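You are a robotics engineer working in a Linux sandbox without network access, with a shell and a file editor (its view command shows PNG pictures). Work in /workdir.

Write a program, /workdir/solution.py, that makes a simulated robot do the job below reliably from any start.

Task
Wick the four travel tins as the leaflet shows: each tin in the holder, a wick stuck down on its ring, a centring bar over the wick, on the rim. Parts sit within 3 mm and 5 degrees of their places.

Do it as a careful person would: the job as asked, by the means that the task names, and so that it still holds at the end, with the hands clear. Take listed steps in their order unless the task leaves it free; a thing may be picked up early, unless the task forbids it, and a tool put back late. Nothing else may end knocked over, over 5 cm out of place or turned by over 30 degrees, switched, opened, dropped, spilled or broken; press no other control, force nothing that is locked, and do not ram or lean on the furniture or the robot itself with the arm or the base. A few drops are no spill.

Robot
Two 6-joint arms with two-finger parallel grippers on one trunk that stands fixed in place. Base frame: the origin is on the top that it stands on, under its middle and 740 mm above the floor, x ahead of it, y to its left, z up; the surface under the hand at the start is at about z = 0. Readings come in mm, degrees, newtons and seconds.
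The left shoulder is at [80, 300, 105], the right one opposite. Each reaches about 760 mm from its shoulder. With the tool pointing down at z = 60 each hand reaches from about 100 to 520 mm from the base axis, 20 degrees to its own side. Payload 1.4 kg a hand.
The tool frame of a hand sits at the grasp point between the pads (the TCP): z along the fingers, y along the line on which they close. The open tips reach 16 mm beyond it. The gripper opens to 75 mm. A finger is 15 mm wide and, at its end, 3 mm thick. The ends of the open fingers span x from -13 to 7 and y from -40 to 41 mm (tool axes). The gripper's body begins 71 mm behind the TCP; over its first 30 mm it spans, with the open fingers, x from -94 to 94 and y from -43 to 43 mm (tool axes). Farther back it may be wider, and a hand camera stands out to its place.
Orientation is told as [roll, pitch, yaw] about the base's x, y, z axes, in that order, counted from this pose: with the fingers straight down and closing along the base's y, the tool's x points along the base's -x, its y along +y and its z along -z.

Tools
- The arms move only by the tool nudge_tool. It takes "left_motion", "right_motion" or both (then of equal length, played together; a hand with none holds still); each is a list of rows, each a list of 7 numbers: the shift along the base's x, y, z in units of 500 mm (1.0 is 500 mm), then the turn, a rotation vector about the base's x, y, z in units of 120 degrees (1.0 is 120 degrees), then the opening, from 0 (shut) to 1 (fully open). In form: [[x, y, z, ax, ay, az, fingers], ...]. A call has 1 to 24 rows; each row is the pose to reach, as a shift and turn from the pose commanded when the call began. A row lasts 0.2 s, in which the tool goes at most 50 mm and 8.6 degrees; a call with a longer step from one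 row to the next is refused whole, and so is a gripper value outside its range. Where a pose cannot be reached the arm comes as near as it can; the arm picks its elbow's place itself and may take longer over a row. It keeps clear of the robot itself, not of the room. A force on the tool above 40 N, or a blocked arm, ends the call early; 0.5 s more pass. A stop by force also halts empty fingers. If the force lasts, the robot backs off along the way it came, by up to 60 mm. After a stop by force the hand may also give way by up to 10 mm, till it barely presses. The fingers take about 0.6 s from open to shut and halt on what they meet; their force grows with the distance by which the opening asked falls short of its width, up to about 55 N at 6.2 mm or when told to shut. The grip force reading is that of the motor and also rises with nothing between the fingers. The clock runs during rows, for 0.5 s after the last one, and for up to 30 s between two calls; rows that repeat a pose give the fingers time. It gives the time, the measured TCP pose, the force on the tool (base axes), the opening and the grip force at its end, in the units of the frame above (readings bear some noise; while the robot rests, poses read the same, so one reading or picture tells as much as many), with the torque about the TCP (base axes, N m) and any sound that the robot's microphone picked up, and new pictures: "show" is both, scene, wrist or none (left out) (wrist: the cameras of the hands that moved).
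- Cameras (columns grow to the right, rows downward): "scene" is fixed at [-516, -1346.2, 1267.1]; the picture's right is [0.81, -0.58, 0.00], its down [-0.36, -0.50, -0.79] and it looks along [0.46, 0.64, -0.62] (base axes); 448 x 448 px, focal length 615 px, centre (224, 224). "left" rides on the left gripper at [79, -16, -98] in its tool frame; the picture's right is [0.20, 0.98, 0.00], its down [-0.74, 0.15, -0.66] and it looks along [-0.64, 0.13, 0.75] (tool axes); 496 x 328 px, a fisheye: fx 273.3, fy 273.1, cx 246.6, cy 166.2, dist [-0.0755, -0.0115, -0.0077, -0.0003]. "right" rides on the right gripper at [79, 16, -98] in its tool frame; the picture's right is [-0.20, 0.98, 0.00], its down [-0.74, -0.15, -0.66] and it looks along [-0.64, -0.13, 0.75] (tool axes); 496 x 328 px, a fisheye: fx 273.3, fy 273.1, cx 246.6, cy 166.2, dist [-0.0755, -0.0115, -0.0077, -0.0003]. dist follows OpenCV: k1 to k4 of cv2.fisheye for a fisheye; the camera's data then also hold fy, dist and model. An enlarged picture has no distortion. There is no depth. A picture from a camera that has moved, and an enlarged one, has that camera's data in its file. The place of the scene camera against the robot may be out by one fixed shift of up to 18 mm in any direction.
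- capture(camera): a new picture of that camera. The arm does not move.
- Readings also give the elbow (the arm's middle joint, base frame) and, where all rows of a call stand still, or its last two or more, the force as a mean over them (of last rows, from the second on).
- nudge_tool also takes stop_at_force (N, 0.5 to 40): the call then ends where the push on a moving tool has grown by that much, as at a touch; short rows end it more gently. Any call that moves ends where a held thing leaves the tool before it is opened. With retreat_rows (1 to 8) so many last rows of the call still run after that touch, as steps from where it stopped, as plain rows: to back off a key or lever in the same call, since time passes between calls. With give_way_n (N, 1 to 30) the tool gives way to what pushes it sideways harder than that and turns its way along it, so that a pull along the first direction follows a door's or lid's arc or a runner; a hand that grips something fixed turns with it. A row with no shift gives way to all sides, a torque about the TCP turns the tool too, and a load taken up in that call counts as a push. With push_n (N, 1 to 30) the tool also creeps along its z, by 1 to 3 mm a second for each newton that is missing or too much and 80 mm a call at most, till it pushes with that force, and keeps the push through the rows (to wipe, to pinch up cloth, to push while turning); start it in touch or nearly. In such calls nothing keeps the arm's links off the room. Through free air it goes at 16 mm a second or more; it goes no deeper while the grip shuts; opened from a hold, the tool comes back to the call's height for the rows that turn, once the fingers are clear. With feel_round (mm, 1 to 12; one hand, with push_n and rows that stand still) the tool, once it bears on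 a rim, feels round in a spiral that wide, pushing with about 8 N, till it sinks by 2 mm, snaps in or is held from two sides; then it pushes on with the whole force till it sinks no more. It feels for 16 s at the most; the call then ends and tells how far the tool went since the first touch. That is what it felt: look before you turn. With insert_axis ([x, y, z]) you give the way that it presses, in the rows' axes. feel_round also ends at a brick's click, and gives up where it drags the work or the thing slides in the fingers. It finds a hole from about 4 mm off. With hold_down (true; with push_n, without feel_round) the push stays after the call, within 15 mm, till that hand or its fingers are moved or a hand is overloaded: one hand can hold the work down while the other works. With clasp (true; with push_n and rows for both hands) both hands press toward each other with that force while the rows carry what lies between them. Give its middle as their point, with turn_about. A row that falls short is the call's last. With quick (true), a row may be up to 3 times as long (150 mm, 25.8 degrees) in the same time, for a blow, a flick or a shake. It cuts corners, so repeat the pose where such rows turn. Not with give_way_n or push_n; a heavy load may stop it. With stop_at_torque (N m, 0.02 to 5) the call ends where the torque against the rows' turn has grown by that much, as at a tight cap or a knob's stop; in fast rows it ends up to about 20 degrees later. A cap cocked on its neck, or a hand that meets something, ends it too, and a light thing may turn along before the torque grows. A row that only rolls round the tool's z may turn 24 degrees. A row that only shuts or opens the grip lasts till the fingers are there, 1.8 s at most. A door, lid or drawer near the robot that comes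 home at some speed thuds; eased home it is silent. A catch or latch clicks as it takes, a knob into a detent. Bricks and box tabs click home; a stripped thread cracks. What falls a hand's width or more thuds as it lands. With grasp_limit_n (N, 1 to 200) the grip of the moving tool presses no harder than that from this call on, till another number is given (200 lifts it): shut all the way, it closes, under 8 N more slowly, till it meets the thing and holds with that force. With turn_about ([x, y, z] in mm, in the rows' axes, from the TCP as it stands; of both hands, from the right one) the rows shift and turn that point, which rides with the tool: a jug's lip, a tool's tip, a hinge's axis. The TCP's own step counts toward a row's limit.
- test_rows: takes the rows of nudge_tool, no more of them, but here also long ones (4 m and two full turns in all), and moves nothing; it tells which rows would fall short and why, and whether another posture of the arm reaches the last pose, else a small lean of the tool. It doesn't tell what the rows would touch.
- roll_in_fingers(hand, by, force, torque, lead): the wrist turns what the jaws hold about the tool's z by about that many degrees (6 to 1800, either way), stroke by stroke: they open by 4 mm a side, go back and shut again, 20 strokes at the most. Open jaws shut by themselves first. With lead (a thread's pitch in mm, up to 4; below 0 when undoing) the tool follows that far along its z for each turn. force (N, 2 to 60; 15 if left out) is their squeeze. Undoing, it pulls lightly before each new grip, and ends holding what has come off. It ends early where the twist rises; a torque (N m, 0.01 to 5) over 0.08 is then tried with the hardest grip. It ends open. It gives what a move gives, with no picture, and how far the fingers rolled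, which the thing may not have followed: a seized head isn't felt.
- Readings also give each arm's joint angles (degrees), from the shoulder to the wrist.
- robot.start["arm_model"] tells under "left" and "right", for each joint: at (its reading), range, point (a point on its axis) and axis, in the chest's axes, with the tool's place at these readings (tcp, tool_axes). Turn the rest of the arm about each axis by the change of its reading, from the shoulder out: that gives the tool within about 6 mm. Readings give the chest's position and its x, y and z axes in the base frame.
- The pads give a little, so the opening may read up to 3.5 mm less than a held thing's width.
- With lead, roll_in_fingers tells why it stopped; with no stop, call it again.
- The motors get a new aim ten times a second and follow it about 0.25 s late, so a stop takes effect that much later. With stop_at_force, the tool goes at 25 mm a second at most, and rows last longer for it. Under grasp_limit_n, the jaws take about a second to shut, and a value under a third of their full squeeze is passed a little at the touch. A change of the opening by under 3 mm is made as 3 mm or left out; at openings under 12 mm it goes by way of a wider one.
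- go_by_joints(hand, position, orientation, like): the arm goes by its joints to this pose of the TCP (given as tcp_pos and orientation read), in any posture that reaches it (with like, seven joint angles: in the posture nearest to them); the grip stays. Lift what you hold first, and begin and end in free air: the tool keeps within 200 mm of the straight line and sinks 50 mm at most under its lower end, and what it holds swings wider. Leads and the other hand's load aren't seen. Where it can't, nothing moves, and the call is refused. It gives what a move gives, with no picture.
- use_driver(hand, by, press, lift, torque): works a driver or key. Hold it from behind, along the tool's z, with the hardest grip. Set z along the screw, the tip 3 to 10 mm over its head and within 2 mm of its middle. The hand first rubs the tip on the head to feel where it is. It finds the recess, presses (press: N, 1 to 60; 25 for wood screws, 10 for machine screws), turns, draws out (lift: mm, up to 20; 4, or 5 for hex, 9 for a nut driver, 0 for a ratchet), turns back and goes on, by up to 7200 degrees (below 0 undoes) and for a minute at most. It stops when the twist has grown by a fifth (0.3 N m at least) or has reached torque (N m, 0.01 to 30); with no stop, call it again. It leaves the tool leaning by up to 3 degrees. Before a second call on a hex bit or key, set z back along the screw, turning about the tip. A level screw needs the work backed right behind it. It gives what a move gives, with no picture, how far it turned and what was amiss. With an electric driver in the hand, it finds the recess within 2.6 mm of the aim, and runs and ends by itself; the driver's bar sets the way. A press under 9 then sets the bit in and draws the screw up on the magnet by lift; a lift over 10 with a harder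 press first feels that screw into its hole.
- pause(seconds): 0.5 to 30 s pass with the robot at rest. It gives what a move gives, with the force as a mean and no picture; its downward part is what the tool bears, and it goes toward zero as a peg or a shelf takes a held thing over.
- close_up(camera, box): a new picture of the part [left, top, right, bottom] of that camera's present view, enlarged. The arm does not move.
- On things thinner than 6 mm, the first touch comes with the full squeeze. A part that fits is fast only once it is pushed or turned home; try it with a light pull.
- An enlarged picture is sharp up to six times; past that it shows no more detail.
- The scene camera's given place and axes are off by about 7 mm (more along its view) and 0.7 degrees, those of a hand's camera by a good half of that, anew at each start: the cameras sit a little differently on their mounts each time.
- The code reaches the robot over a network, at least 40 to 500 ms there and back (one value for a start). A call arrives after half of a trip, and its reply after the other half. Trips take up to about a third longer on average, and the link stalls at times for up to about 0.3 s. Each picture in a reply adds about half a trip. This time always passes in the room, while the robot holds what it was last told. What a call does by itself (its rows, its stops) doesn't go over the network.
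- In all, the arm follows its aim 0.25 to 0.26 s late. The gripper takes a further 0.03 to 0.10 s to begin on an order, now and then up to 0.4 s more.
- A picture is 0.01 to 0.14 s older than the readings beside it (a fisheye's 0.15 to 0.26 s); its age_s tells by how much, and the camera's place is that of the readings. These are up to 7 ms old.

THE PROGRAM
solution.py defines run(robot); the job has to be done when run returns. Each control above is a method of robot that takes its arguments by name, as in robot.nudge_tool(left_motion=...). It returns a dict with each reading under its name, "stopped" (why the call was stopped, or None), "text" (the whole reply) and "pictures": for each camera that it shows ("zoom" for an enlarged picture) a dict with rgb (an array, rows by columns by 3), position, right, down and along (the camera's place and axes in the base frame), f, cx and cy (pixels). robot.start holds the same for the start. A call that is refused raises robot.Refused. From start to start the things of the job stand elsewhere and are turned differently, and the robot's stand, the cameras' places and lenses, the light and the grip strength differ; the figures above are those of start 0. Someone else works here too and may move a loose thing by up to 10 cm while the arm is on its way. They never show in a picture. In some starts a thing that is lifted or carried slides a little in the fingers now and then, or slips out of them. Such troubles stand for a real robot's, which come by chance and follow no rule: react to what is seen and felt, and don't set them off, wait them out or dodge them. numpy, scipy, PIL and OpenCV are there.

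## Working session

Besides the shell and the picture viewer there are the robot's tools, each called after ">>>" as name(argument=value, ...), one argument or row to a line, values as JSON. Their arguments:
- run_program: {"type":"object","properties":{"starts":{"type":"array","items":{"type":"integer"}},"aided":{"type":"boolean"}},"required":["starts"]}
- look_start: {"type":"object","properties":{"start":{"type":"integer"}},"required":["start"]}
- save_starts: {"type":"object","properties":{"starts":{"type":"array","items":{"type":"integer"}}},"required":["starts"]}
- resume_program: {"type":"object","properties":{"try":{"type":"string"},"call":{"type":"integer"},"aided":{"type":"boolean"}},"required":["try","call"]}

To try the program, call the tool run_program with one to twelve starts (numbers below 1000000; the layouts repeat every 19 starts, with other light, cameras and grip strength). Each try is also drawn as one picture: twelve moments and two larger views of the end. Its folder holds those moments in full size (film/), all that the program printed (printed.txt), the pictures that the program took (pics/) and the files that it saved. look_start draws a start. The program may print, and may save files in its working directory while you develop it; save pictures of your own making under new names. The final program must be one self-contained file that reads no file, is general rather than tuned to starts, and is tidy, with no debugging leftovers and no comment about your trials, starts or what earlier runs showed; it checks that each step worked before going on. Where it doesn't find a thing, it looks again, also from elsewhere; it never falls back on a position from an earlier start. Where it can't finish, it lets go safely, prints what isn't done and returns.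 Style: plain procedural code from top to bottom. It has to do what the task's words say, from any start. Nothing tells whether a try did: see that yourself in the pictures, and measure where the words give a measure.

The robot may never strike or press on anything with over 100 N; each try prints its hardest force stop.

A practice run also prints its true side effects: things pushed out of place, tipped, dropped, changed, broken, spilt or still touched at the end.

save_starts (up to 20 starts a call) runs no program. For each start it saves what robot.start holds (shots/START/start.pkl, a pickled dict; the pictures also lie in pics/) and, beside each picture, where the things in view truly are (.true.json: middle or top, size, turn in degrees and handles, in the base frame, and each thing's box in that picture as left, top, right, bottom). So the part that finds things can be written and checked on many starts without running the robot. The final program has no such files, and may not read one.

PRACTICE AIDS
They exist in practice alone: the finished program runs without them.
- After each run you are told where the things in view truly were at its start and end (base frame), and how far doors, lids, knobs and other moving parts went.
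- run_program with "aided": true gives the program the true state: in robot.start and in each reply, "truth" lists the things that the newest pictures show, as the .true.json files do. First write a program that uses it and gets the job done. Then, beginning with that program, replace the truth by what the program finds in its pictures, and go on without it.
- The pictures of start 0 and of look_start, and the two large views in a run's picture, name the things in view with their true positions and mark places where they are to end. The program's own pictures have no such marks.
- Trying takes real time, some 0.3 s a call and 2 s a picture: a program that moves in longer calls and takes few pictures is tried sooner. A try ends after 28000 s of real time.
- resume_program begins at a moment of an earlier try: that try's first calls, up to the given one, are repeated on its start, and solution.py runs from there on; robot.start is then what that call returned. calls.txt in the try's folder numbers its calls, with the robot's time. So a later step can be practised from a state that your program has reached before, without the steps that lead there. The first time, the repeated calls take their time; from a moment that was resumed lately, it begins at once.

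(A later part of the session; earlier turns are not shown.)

View /workdir/pics/z.png

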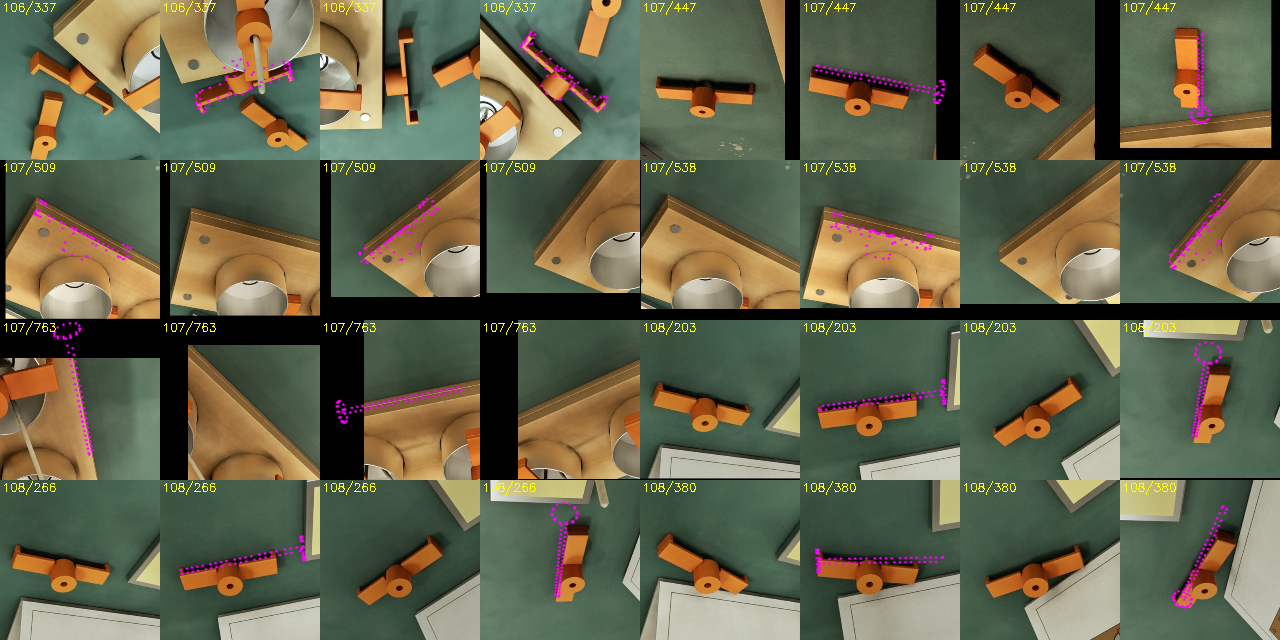

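```bash
cd /workdir/dev; ls; wc -l p[0-9]_*.py; cat p1_base.py
```

```text
Tscene4.npy
build.sh
build_hook.sh
c1.py
c10.py
c11.py
c12.py
c13.py
c14.py
c15.py
c16.py
c17.py
c18.py
c2.py
c3.py
c4.py
c5.py
c6.py
c7.py
c8.py
c9.py
cal.pkl
comp_10_left.npy
comp_10_right.npy
comp_1_left.npy
comp_1_right.npy
comp_4_left.npy
comp_4_right.npy
dbg.py
e1.py
e2.py
e3.py
ed.py
explib.py
f1.py
f10.py
f2.py
f3.py
f4.py
f5.py
f6.py
f7.py
f8.py
f9.py
geo.py
hook.py
hook_data.py
kin.py
kinpart.py
m1.py
m2.py
m3.py
m4.py
m5.py
m6.py
m7.py
m8.py
m9.py
mont.py
off.py
old
p1_base.py
p2_edges.py
p3_find.py
p4_measure.py
p4_tumbled.py
p5_plan.py
p6_steps.py
r1.py
r2.py
rec.sh
show.py
su.py
sub.py
tr.py
truth.py
v1
v2
v3
x0.py
x1.py
x2.py
  411 p1_base.py
  219 p2_edges.py
  116 p3_find.py
  109 p4_measure.py
  201 p4_tumbled.py
  316 p5_plan.py
  547 p6_steps.py
 1919 total
from itertools import combinations, product

import cv2
import numpy as np
from scipy.ndimage import distance_transform_edt, gaussian_filter, map_coordinates
from scipy.optimize import linear_sum_assignment
from scipy.spatial.transform import Rotation

# Sizes of the parts, in mm.
HOLDER_TOP, POCKET_FLOOR, POCKET_RADIUS, POCKET_PITCH = 16.0, 6.0, 29.6, 90.0
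TIN_RADIUS, TIN_HEIGHT, TIN_FLOOR, RING_INSIDE, RING_OUTSIDE = 29.25, 37.6, 4.0, 8.6, 10.05
WICK_LENGTH, WICK_RADIUS, TAB_RADIUS, TAB_TOP, PLATE_TOP = 90.0, 1.45, 7.7, 2.0, 6.0
BAR_HEIGHT, HUB_RADIUS, HOLE_RADIUS, ARM_LENGTH, ARM_HALF_WIDTH, ARM_TOP, LIP_DEPTH = 22.0, 9.0, 2.4, 35.5, 7.0, 9.0, 6.0

HANDS = ("left", "right")
JOINTS = [0, 1, 3, 4, 5, 6]
TOOL_DOWN = np.diag([-1.0, 1.0, -1.0])
FINGERTIP = (6.0, 39.0, 14.6)

WORLD = {}
ARMS = {}


class Setback(Exception):
    """A step did not work out."""


# ---------------------------------------------------------------- geometry

def turn(vector):
    """Rotation matrix of a rotation vector in degrees."""
    return Rotation.from_rotvec(vector, degrees=True).as_matrix()


def turn_vector(matrix):
    return Rotation.from_matrix(matrix).as_rotvec(degrees=True)


def frame(position=(0, 0, 0), rotation=None):
    pose = np.eye(4)
    pose[:3, 3] = position
    if rotation is not None:
        pose[:3, :3] = rotation
    return pose


def inverse(pose):
    return frame(-pose[:3, :3].T @ pose[:3, 3], pose[:3, :3].T)


def apply(pose, points):
    return np.asarray(points, float) @ pose[:3, :3].T + pose[:3, 3]


def nudged(pose, change):
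    """The pose shifted by change[:3] and turned about its own origin by change[3:6]."""
    return frame(pose[:3, 3] + change[:3], turn(change[3:6]) @ pose[:3, :3])


def shifted(pose, shift):
    return frame(pose[:3, 3] + shift, pose[:3, :3])


def difference(pose, other):
    """The change that leads from other to pose."""
    return np.r_[pose[:3, 3] - other[:3, 3], turn_vector(pose[:3, :3] @ other[:3, :3].T)]


def tool_pose(position, heading, tilt):
    """Fingers down, closing across the heading, their tips swung towards it by tilt."""
    return frame(position, turn([0, 0, heading]) @ turn([0, -tilt, 0]) @ TOOL_DOWN)


def wrap(angle, period=360.0):
    return (angle + period / 2) % period - period / 2


def bearing(vector):
    return np.degrees(np.arctan2(vector[1], vector[0]))


def unit(vector):
    return vector / (np.linalg.norm(vector, axis=-1, keepdims=True) + 1e-12)


def squared_up(matrix):
    left, _, right = np.linalg.svd(matrix)
    return left @ right


# ---------------------------------------------------------------- the arms

def set_up_arm(hand):
    start = WORLD["robot"].start
    model = start["arm_model"][hand]
    chest = np.array(start["chest position"])
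    side = 1.0 if hand == "right" else -1.0
    mount = squared_up([[-0.203 * side, -0.7385, -0.643], [0.9792, -0.153 * side, -0.1332 * side], [0, -0.6567, 0.7542]])
    points = np.array(model["point"])[JOINTS] + chest
    ARMS[hand] = {
        "at": np.array(model["at"])[JOINTS],
        "range": np.array(model["range"])[JOINTS],
        "points": points,
        "axes": unit(np.array(model["axis"])[JOINTS]),
        "tool": frame(model["tcp"] + chest, squared_up(np.array(model["tool_axes"]).T)),
        "base": points[0, :2],
        "nominal mount": frame([79, 16.3 * side, -98], mount),
        "mount": frame([79, 16.3 * side, -98], mount),
        "errors": USUAL_ERRORS,
        "spread": np.diag(ERROR_SIZES ** 2),
        "views": [],
        "tried": {kind: [] for kind in KINDS},
        "opening": 1.0,
        "held": None,
        "parked": False,
    }


def forward(hand, angles):
    """Tool poses, joint axes and joint points for rows of joint angles."""
    arm = ARMS[hand]
    angles = np.atleast_2d(angles)
    poses = np.tile(np.eye(4), (len(angles), 1, 1))
    axes, points = [], []
    for axis, point, change in zip(arm["axes"], arm["points"], (angles - arm["at"]).T):
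        axes.append(poses[:, :3, :3] @ axis)
        points.append(poses[:, :3, :3] @ point + poses[:, :3, 3])
        step = np.tile(np.eye(4), (len(angles), 1, 1))
        step[:, :3, :3] = turn(change[:, None] * axis)
        step[:, :3, 3] = point - step[:, :3, :3] @ point
        poses = poses @ step
    return poses @ arm["tool"], np.stack(axes, 1), np.stack(points, 1)


def joint_angles(hand, poses):
    """Joint angles for tool poses, and whether they reach them."""
    arm = ARMS[hand]
    poses = np.asarray(poses).reshape(-1, 4, 4)
    wrist = poses[:, :3, 3] + poses[:, :3, :3] @ [-44, 0, -166]
    around = np.degrees(np.arctan2(wrist[:, 1] - arm["base"][1], wrist[:, 0] - arm["base"][0]))
    heading = np.degrees(np.arctan2(-poses[:, 0, 1], poses[:, 1, 1]))
    angles = np.tile([0.0, 20, 90, 60, 90, 0], (len(poses), 1))
    angles[:, 0] = around * arm["axes"][0, 2]
    angles[:, 5] = wrap(heading - around) * np.sign(arm["axes"][0, 2]) * -1
    for _ in range(14):
        reached, axes, points = forward(hand, angles)
        twist = np.radians(turn_vector(poses[:, :3, :3] @ reached[:, :3, :3].transpose(0, 2, 1)))
        miss = np.c_[poses[:, :3, 3] - reached[:, :3, 3], 200 * twist]
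        rates = np.concatenate([np.cross(axes, reached[:, None, :3, 3] - points), 200 * axes], 2)
        step = np.degrees(np.linalg.solve(rates @ rates.transpose(0, 2, 1) + 20 * np.eye(6), rates @ miss[..., None])[..., 0])
        angles += step / np.maximum(1, np.abs(step).max(1, keepdims=True) / 25)
        angles[:, 2] = np.maximum(angles[:, 2], 12)
    return angles, np.linalg.norm(miss, axis=1) < 1


def read_pose(hand):
    now = WORLD["now"]
    rotation = Rotation.from_euler("xyz", now[hand + "_orientation"], degrees=True).as_matrix()
    return frame(now[hand + "_tcp_pos"], rotation @ TOOL_DOWN)


def read_angles(hand):
    return np.array(WORLD["now"][hand + "_joint angles"])[JOINTS]


# The readings' errors: six joint offsets, three joints' sag, the arm's place and the camera's.
ERROR_SIZES = np.array([1.0, 1.0, 1.0, 3.0, 2.5, 4.0, 0.15, 0.25, 0.4,
                        20.0, 20.0, 3.0, 0.1, 0.15, 2.5, 4.0, 4.0, 4.0, 0.25, 0.25, 0.25])
USUAL_ERRORS = np.r_[np.zeros(6), 0.05, 0.1, 0.4, np.zeros(12)]
VIEW_SCATTER = np.array([0.7, 0.7, 0.5, 0.12, 0.12, 0.15])


def joint_offsets(hand, angles, errors):
    """By how much the joints truly stand off their readings."""
    poses, axes, points = forward(hand, angles)
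    weights = [(points[:, 1] + points[:, 2]) / 2, (points[:, 2] + points[:, 3]) / 2, points[:, 4],
               poses[:, :3, 3] + poses[:, :3, :3] @ [-40, 0, -120]]
    offsets = np.tile(errors[:6], (len(poses), 1))
    for joint in (1, 2, 3):
        for centre, mass in list(zip(weights, (1.2, 1.0, 0.6, 0.8)))[joint - 1:]:
            moment = np.cross(centre - points[:, joint], [0, 0, -0.00981 * mass])
            offsets[:, joint] += errors[5 + joint] * (moment * axes[:, joint]).sum(1)
    return offsets


def base_shift(hand, errors):
    base = frame([*ARMS[hand]["base"], 0])
    return nudged(base, errors[9:15]) @ inverse(base)


def correction(hand, angles, errors):
    """The transforms that take the read tool pose to the true one, for rows of joint angles."""
    return true_poses(hand, angles, errors) @ np.linalg.inv(forward(hand, angles)[0])


def camera_mount(hand, errors):
    return nudged(ARMS[hand]["nominal mount"], errors[15:21])


def true_pose(hand):
    return correction(hand, read_angles(hand), ARMS[hand]["errors"])[0] @ read_pose(hand)


def true_poses(hand, angles, errors):
    return base_shift(hand, errors) @ forward(hand, angles + joint_offsets(hand, angles, errors))[0]


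def base_of(hand):
    return apply(base_shift(hand, ARMS[hand]["errors"]), [*ARMS[hand]["base"], 0])


def posture(hand, poses):
    """Joint readings for true tool poses, and for each the degrees left to the nearest joint limit."""
    arm = ARMS[hand]
    angles, reached = joint_angles(hand, inverse(base_shift(hand, arm["errors"])) @ poses)
    angles -= joint_offsets(hand, angles, arm["errors"])
    margin = np.minimum(angles - arm["range"][:, 0], arm["range"][:, 1] - angles)
    margin[:, 2] = np.minimum(margin[:, 2], (angles[:, 2] - 28) / 2)
    return angles, np.where(reached, margin.min(1), -30)


def reading_for(hand, pose):
    """What the tool's pose has to read for the tool to be at this true pose."""
    return inverse(correction(hand, posture(hand, pose)[0], ARMS[hand]["errors"])[0]) @ pose


def model_cameras(hand, views, errors):
    angles = np.array([view["angles"] for view in views])
    return correction(hand, angles, errors) @ np.array([view["read"] for view in views]) @ camera_mount(hand, errors)


def camera_rates(hand, views):
    """The modelled camera poses of the views, and how they change with each of the errors."""
    errors = ARMS[hand]["errors"]
    cameras = model_cameras(hand, views, errors)
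    rates = np.zeros((len(views), 6, len(errors)))
    for k in range(len(errors)):
        moved = model_cameras(hand, views, errors + 0.01 * np.eye(len(errors))[k])
        rates[:, :3, k] = (moved[:, :3, 3] - cameras[:, :3, 3]) / 0.01
        rates[:, 3:, k] = turn_vector(moved[:, :3, :3] @ cameras[:, :3, :3].transpose(0, 2, 1)) / 0.01
    return cameras, rates


def calibrate(hand):
    """Fit the arm's errors to all views in which the holder told where the camera was."""
    arm = ARMS[hand]
    for _ in range(3):
        normal = np.diag(ERROR_SIZES ** -2.0)
        pull = normal @ (USUAL_ERRORS - arm["errors"])
        if arm["views"]:
            for view, camera, rates in zip(arm["views"], *camera_rates(hand, arm["views"])):
                weight = np.linalg.inv(view["spread"] + np.diag(VIEW_SCATTER ** 2))
                miss = difference(view["camera"], camera)
                weight = weight / (1 + (miss @ weight @ miss / 30 if view.get("used") else 0))
                normal += rates.T @ weight @ rates
                pull += rates.T @ weight @ miss
                view["used"] = True
        if "tips" in arm:
            def tip_places(errors):
                return apply(inverse(camera_mount(hand, errors)), fingertips()).ravel()
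            rates = np.array([tip_places(arm["errors"] + step) - tip_places(arm["errors"] - step)
                              for step in 0.01 * np.eye(len(pull))]).T / 0.02
            normal += rates.T @ rates / 0.1
            pull += rates.T @ (arm["tips"].ravel() - tip_places(arm["errors"])) / 0.1
        arm["spread"] = np.linalg.inv(normal)
        arm["errors"] = arm["errors"] + arm["spread"] @ pull
    arm["mount"] = camera_mount(hand, arm["errors"])


def fingertips():
    return np.array([FINGERTIP, FINGERTIP]) * [[1, -1, 1], [1, 1, 1]]


def call(name, **arguments):
    """Use one of the robot's controls and keep its readings."""
    robot = WORLD["robot"]
    try:
        reply = getattr(robot, name)(**arguments)
    except robot.Refused as refusal:
        raise Setback(f"{name} was refused ({refusal})") from refusal
    if "left_tcp_pos" in reply:
        WORLD["now"] = reply
    return reply


def play(hand, readings, **options):
    """One call that takes the tool's reading through these poses, from the one it has."""
    here = read_pose(hand)
    readings = [*between(here, readings[0], 48, 8.4)[:-1], *readings][:24]
    rows = [[*(change[:3] / 500), *(change[3:] / 120), ARMS[hand]["opening"]]
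            for change in (difference(reading, here) for reading in readings)]
    reply = call("nudge_tool", **{hand + "_motion": np.round(rows, 6).tolist()}, **options)
    held = ARMS[hand]["held"]
    if held:
        before, held["pose"] = held["pose"], true_pose(hand) @ held["grip"]
        if not grips(hand, held):
            back = (before - held["pose"])[:3, 3]
            held["pose"] = shifted(held["pose"], back * min(0.5, 60 / (np.linalg.norm(back) + 1)))
            ARMS[hand]["held"] = None
            raise Setback(f"the {held['kind']} slipped out of the fingers")
    if reply["stopped"] and "stop_at_force" not in options:
        raise Setback(f"the {hand} hand was stopped on its way")
    return reply


def grips(hand, thing):
    """Whether the fingers stand as far apart as they do on such a thing."""
    least, most = KINDS[thing["kind"]]["width"]
    return least * (0.65 if thing["fallen"] else 1) < WORLD["now"][hand + "_opening"] < most


def between(start, goal, step, angle=7):
    """Poses on the straight way to the goal, at most step mm and angle degrees apart."""
    change = difference(goal, start)
    count = int(max(1, np.ceil(np.linalg.norm(change[:3]) / step), np.ceil(np.linalg.norm(change[3:]) / angle)))
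    return [nudged(start, change * (k + 1) / count) for k in range(count)]


def follow(hand, readings, **options):
    while True:
        reply = play(hand, readings[:14], **options)
        readings = readings[14:]
        if reply["stopped"] or not len(readings):
            return reply


def move(hand, goal, step=30, **options):
    """Go straight to a true pose."""
    return follow(hand, between(read_pose(hand), reading_for(hand, goal), step), **options)


def settle(hand, goal, within=0.8):
    """Go to a true pose, and make up for what the soft joints fall short."""
    for _ in range(4):
        miss = difference(goal, true_pose(hand))
        if np.linalg.norm(miss * [1, 1, 0.4, 1, 1, 0.6]) < within:
            return
        move(hand, goal)


def set_fingers(hand, width, **options):
    if ARMS[hand]["opening"] != width / 75:
        ARMS[hand]["opening"] = width / 75
        play(hand, [read_pose(hand)] * 2, **options)


# ---------------------------------------------------------------- pictures

def pixels(view, points):
    """Where points given in the camera's frame lie in the picture."""
    x, y, z = np.moveaxis(np.asarray(points, float), -1, 0)
    if view.get("model") == "fisheye":
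        radius = np.hypot(x, y) + 1e-9
        angle = np.minimum(np.arctan2(radius, z), 1.3)
        scale = angle * np.polyval([*view["dist"][::-1], 1], angle ** 2) / radius
    else:
        scale = 1 / np.maximum(z, 1e-3)
    return np.stack([view["cx"] + view["f"] * scale * x, view["cy"] + view.get("fy", view["f"]) * scale * y], -1)


def project(view, points):
    return pixels(view, apply(inverse(view["camera"]), points))


def rays(view, places):
    """Unit directions in the camera's frame through places of the picture."""
    flat = (np.asarray(places, float) - [view["cx"], view["cy"]]) / [view["f"], view.get("fy", view["f"])]
    if view.get("model") != "fisheye":
        return unit(np.concatenate([flat, np.ones_like(flat[..., :1])], -1))
    bent = angle = np.linalg.norm(flat, axis=-1, keepdims=True)
    for _ in range(8):
        angle = np.minimum(bent / np.polyval([*view["dist"][::-1], 1], angle ** 2), 1.3)
    return np.concatenate([np.sin(angle) * unit(flat), np.cos(angle)], -1)


def on_level(view, places, height):
    """The points at this height that the places of the picture show."""
    camera = view["camera"]
    ways = rays(view, places) @ camera[:3, :3].T
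    return camera[:3, 3] + ways * (height - camera[2, 3]) / np.minimum(ways[..., 2:], -0.02)


def sample(image, places):
    return map_coordinates(image, [places[..., 1] - 0.5, places[..., 0] - 0.5], order=1, mode="nearest")


def in_picture(view, places, border=0):
    height, width = view["rgb"].shape[:2]
    return ((places > border) & (places < [width - border, height - border])).all(-1)


def as_view(hand, picture):
    view = dict(picture, hand=hand, angles=read_angles(hand), read=read_pose(hand), opening=WORLD["now"][hand + "_opening"])
    view["camera"] = true_pose(hand) @ ARMS[hand]["mount"]
    view["image"] = gaussian_filter(picture["rgb"].astype(np.float32), (0.6, 0.6, 0))
    return view


def look(hand):
    return as_view(hand, call("capture", camera=hand)["pictures"][hand])


def look_closer(hand, points, border=8):
    """An enlarged picture that holds these points."""
    lens = WORLD["robot"].start["pictures"][hand]
    size = np.array(lens["rgb"].shape[1::-1])
    places = pixels(lens, apply(inverse(true_pose(hand) @ ARMS[hand]["mount"]), points))
    half = np.clip(np.ptp(places, axis=0).max() / 2 + border, 42, size[1] / 2 - 1)
    middle = np.clip((places.min(0) + places.max(0)) / 2, half, size - half)
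    box = [int(value) for value in np.r_[middle - half, middle + half]]
    return as_view(hand, call("close_up", camera=hand, box=box)["pictures"]["zoom"])
```

```bash
cd /workdir/dev; cat p4_tumbled.py
```

```text
# ---------------------------------------------------------------- finding things however they lie

# For each kind: its rods (radius, from z, to z), hollows of the same form and bricks (lower and upper corner);
# the holds on it (pose of the pads, their depth beyond the TCP, turns of the tool, greatest tilt); and the lean from which it still rights itself.
SHAPES = {
    "tin": {"rods": [(TIN_RADIUS, 0, TIN_HEIGHT)], "bricks": [],
            "hollows": [(TIN_RADIUS - 1.5, TIN_FLOOR, 60), (RING_INSIDE + 0.7, TIN_FLOOR, 60)],
            "holds": [(frame([0, 0, z]), depth, range(0, 360, 15), 180) for z, depth in ((20, 5), (25, 9))], "topples": 35},
    "wick": {"rods": [(TAB_RADIUS, 0.5, 1.5), (WICK_RADIUS, TAB_TOP, WICK_LENGTH)], "bricks": [], "hollows": [],
             "holds": [(frame([0, 0, z]), 11, range(0, 360, 15), 140) for z in (35, 52, 70)], "topples": 10},
    "bar": {"rods": [(HUB_RADIUS, LIP_DEPTH, BAR_HEIGHT)],
            "bricks": [((-ARM_LENGTH, -ARM_HALF_WIDTH, LIP_DEPTH), (ARM_LENGTH, ARM_HALF_WIDTH, ARM_TOP)),
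                       *(((x, -ARM_HALF_WIDTH, 0), (x + 3, ARM_HALF_WIDTH, ARM_TOP)) for x in (-ARM_LENGTH, ARM_LENGTH - 3))],
            "hollows": [(HOLE_RADIUS, BAR_HEIGHT, 60), (6.3, LIP_DEPTH, LIP_DEPTH)],
            "holds": [(frame([0, 0, 18]), 11, (90, 270), 70), (frame([0, 0, 14], turn([90, 0, 0])), 12, (0, 180), 180),
                      *((frame([x, 0, z]), 10, (0, 180), 180) for x, z in ((0, 11), (-27, 7), (27, 7)))],
            "topples": 20},
}
SIGHTS = unit(np.array([(np.sqrt(1 - z * z) * np.cos(2.4 * k), np.sqrt(1 - z * z) * np.sin(2.4 * k), z)
                        for k, z in enumerate(np.linspace(-0.998, 0.998, 400))]))


def is_solid(shape, points):
    """Which points lie well inside a shape."""
    radius, z = np.hypot(points[..., 0], points[..., 1]), points[..., 2]
    solid = np.zeros(z.shape, bool)
    for size, low, high in shape["rods"]:
        solid |= (radius < size - 0.4) & (z > low + 0.2) & (z < high - 0.2)
    for low, high in shape["bricks"]:
        solid |= ((points > np.add(low, 0.2)) & (points < np.add(high, -0.2))).all(-1)
    for size, low, high in shape["hollows"]:
        solid &= (radius > size + 0.2) | (z < low - 0.2) | (z > high)
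    return solid


def outlines(kind):
    """For each direction of sight, a kind's visible edges as 64 pieces: their middles and their courses."""
    shape = SHAPES[kind]
    if "outlines" not in shape:
        ends = [(size, z) for size, *heights in shape["rods"] for z in heights] + [hollow[:2] for hollow in shape["hollows"]]
        edges = [circle([0, 0, z], size, int(np.pi * size), None) for size, z in ends]
        for corners in (np.array(list(product(*zip(*brick)))) for brick in shape["bricks"]):
            edges += [line(a, b, int(np.linalg.norm(b - a) / 2), None) for a, b in combinations(corners, 2) if (a != b).sum() == 1]
        shape["outlines"] = []
        for eye in 250 * SIGHTS:
            flanks = [edge for rod in shape["rods"] for edge in flank_edges(eye, *rod, int((rod[2] - rod[1]) / 2), None)]
            points, tangents, _ = joined(edges + flanks)
            shown = np.flatnonzero(~is_solid(shape, points + unit(eye - points) * np.arange(0, 72, 0.8)[:, None, None]).any(0))
            chosen = shown[np.linspace(0, len(shown) - 1, 64).astype(int)]
            shape["outlines"].append((points[chosen], tangents[chosen] * len(shown) / 32))
        shape["outlines"] = np.array(shape["outlines"], np.float32)
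    return shape["outlines"]


def outline_places(view, kind, poses, stride=1):
    """Where the pieces of a thing's edges lie in a picture at each of these poses, and their courses as complex numbers."""
    poses = (inverse(view["camera"]) @ poses).astype(np.float32)
    eyes = -np.einsum("nij,ni->nj", poses[:, :3, :3], poses[:, :3, 3])
    edges = outlines(kind)[(eyes @ SIGHTS.T).argmax(1), :, ::stride] @ poses[:, None, :3, :3].transpose(0, 1, 3, 2)
    points = edges[:, 0] + poses[:, None, :3, 3]
    places = pixels(view, points)
    return places, (pixels(view, points + edges[:, 1]) - places) @ [1, 1j]


def disc(radius):
    return cv2.getStructuringElement(cv2.MORPH_ELLIPSE, (2 * round(radius) + 1,) * 2)


def accounted_for(view, kind, scale, things):
    """Mask of the picture's parts where something known could be taken for a stray thing of this kind."""
    alike = [body for thing in things if kind in ("tin", thing["kind"]) for body in bodies_of(thing)]
    mask = outline_mask(view, alike, round(3 * scale)).astype(np.uint8)
    if kind != "bar":
        rims = [circle([0, 0, TIN_HEIGHT], TIN_RADIUS, 90, None), circle([0, 0, TIN_FLOOR], RING_INSIDE, 20, None)]
        lines = [(thing["pose"], rims) for thing in things if thing["kind"] == "tin"]
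        lines += [(WORLD["plate"], rectangle(100, half, PLATE_TOP - 2, 2, None)) for half in (18, 22, 26, 30)]
        lines += [(WORLD["holder"], holder_edges() + rectangle(45, 195, HOLDER_TOP, 2, None) + rectangle(45, 195, 0, 2, None))]
        for place in np.clip(project(view, np.vstack([apply(pose, joined(edges)[0]) for pose, edges in lines])), -999, 999):
            cv2.circle(mask, (int(place[0]), int(place[1])), round(2.5 * scale), 1, -1)
    table = on_level(view, np.dstack(np.indices(mask.shape)[::-1]) + 0.5, 0)
    return (mask > 0) | (from_map("clutter", table) < 8) | (from_map("seen", table) < 0.5) | hand_mask(view)


def strange_edges(view, kind, scale, things):
    """The picture's edges that may belong to a stray thing of this kind, as doubled angles, and where it could show any."""
    logs = against_table(view)
    field = -np.square(cv2.Sobel(logs, -1, 1, 0) + 1j * cv2.Sobel(logs, -1, 0, 1)).mean(-1)
    field *= np.tanh(abs(field) / 0.12) / (abs(field) + 1e-9)
    orange = logs[..., 0] - logs[..., 2] > 1.15
    pale = cv2.morphologyEx(logs[..., 2], cv2.MORPH_TOPHAT, disc(4 * scale)) > 0.12
    likely = {"tin": ~orange, "wick": pale, "bar": orange}[kind]
    usable = ~accounted_for(view, kind, scale, things)
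    return field * usable * np.maximum(cv2.dilate(likely.astype(np.uint8), disc(1 + scale)), 0.3 * (kind == "wick")), usable


def blurred(field, blur):
    parts = cv2.GaussianBlur(np.dstack([field.real, field.imag]).astype(np.float32), (0, 0), blur) * np.hypot(1, blur)
    field = parts @ [1, 1j]
    return field / np.maximum(1, abs(field))


def looked_up(image, places):
    """The values of a picture at these places, zero outside it."""
    columns, rows = np.moveaxis(np.clip(places + 1, 0, np.array(image.shape[::-1]) + 1).astype(np.int32), -1, 0)
    return np.pad(image, 1)[rows, columns]


def agreement(evidence, kind, poses, stride):
    """For each pose, the length in mm over which the thing's edges run along those of a picture, less some for the rest."""
    scores = []
    for view, scale, field, usable in evidence:
        places, courses = outline_places(view, kind, poses, stride)
        lengths = abs(courses) + 1e-6
        along = (looked_up(field, places) * courses.conj() ** 2).real / lengths
        scores.append((along - 0.25 * lengths * looked_up(usable, places)).sum(1) * stride / scale)
    lowest = (poses[:, 2, :3] @ np.vstack(KINDS[kind]["bodies"]).T).min(1) + poses[:, 2, 3]
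    return np.mean(scores, 0) - 10 * np.maximum(0, -6 - lowest)


def middle_of(kind):
    body = np.vstack(KINDS[kind]["bodies"])
    return (body.min(0) + body.max(0)) / 2


def climb(evidence, kind, poses, blurs):
    """Shake many poses, ever more finely, towards the pictures' edges. Gives the best one and its agreement."""
    rng = np.random.default_rng(0)
    middle = middle_of(kind)
    count = 400
    for blur in blurs:
        soft = [(view, scale, blurred(field, blur * scale), usable) for view, scale, field, usable in evidence]
        stride = 2 if blur > 2 else 1
        scores = np.concatenate([agreement(soft, kind, part, stride) for part in np.array_split(poses, len(poses) // 5000 + 1)])
        best = np.argsort(-scores)[:count]
        poses, scores = poses[best], scores[best]
        for _ in range(4):
            tries = 2400 // len(poses)
            changes = np.tile(np.eye(4), (tries * len(poses), 1, 1))
            steps = rng.normal(size=(len(changes), 6)) * blur * rng.choice([0.3, 0.7, 2], (len(changes), 6), p=[0.5, 0.4, 0.1])
            flips = np.eye(3)[0] * rng.choice([0, 90, 180, 270], (len(changes), 1), p=[0.85, 0.05, 0.05, 0.05])
            changes[:, :3, :3] = turn(steps[:, 3:] * [3 if kind == "bar" else 1.5, 1.5, 1.5]) @ turn(flips)
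            changes[:, :3, 3] = steps[:, :3] + middle - changes[:, :3, :3] @ middle
            shaken = np.repeat(poses, tries, 0) @ changes
            gains = agreement(soft, kind, shaken, stride).reshape(len(poses), tries)
            better = gains.max(1) > scores
            poses[better] = shaken.reshape(len(poses), tries, 4, 4)[np.arange(len(poses)), gains.argmax(1)][better]
            scores = np.maximum(scores, gains.max(1))
        count = max(count // 2, 20)
    return poses[scores.argmax()], scores.max()


def evidence_in(views, kind, place, things):
    scales = [view["f"] / np.linalg.norm(place - view["camera"][:3, 3]) for view in views]
    return [(view, scale, *strange_edges(view, kind, scale, things)) for view, scale in zip(views, scales)]


def find_lying(views, kind, place, reach):
    """The pose of a thing within a reach of a place, however it lies, and how well the pictures agree."""
    rng = np.random.default_rng(0)
    count = 60000
    evidence = evidence_in(views, kind, place, others())
    spots = np.r_[place[:2], 0] + rng.uniform(-reach, reach, (count, 3)) * [1, 1, 0]
    floor = ground(spots)
    lure = 1
    for view, scale, field, usable in evidence:
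        density = cv2.GaussianBlur(np.where(usable, abs(field) * scale, 0.05), (0, 0), 12 * scale)
        lure *= 0.06 + np.minimum(looked_up(density - 0.05, project(view, spots + (floor[:, None] + 15) * [0, 0, 1])), 0.1)
    chosen = rng.choice(count, count, p=lure / lure.sum())
    resting = np.array([turn([angle, 0, 0]) for angle in (0, 90, 180)])[rng.integers(3, size=count)]
    turns = turn(rng.normal(size=(count, 3)) * rng.choice([2, 15, 60], (count, 1))) @ turn(rng.uniform(0, 360, (count, 1)) * [0, 0, 1]) @ resting
    poses = np.tile(np.eye(4), (count, 1, 1))
    poses[:, :3, :3] = turns
    poses[:, :3, 3] = spots[chosen] - turns @ middle_of(kind)
    poses[:, 2, 3] = floor[chosen] - (turns[:, 2] @ np.vstack(KINDS[kind]["bodies"]).T).min(1) + rng.uniform(-1, 1, count) * rng.choice([0, 16], count)
    return climb(evidence, kind, poses, (4, 3, 2.2, 1.6, 1.2, 0.9))


def openness(views, pose):
    """How much a tin's top looks like its open end: with the black ring deep inside, or else matt grey and no mirror."""
    rings, tints = [], []
    for view in views:
        eye = apply(inverse(pose), view["camera"][:3, 3])
        if eye[2] - TIN_HEIGHT > 0.15 * np.linalg.norm(eye):
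            logs, kernel = against_table(view), disc(1.5 * view["f"] / np.linalg.norm(eye))
            dark = cv2.dilate(cv2.morphologyEx(logs[..., 1], cv2.MORPH_BLACKHAT, kernel), kernel)
            rings.extend(looked_up(dark, project(view, apply(pose, tin_edges(eye)[-1][0]))))
            tints.extend(looked_up(logs[..., 0] - logs[..., 1], project(view, apply(pose, cylinder(16, TIN_HEIGHT, TIN_HEIGHT)))))
    if len(rings) > 8:
        return 2 if np.median(rings) > 0.7 else -2
    return max(-1, 1 - abs(np.median(tints) - 0.3) / 0.06) if tints else 0


def level_shift(view, thing):
    """By how much a picture shows a thing to lie beside its noted place, and how well it agrees."""
    shifts = np.array(list(product(np.arange(-9, 9.1, 0.75), np.arange(-9, 9.1, 0.75), [0])))
    (_, scale, field, usable), = evidence_in([view], thing["kind"], thing["pose"][:3, 3], others(thing))
    poses = np.array([shifted(thing["pose"], shift) for shift in shifts])
    scores = agreement([(view, scale, blurred(field, 1.2 * scale), usable)], thing["kind"], poses, 1) - np.square(shifts).sum(1) / 4
    return shifts[scores.argmax()], scores.max()
```

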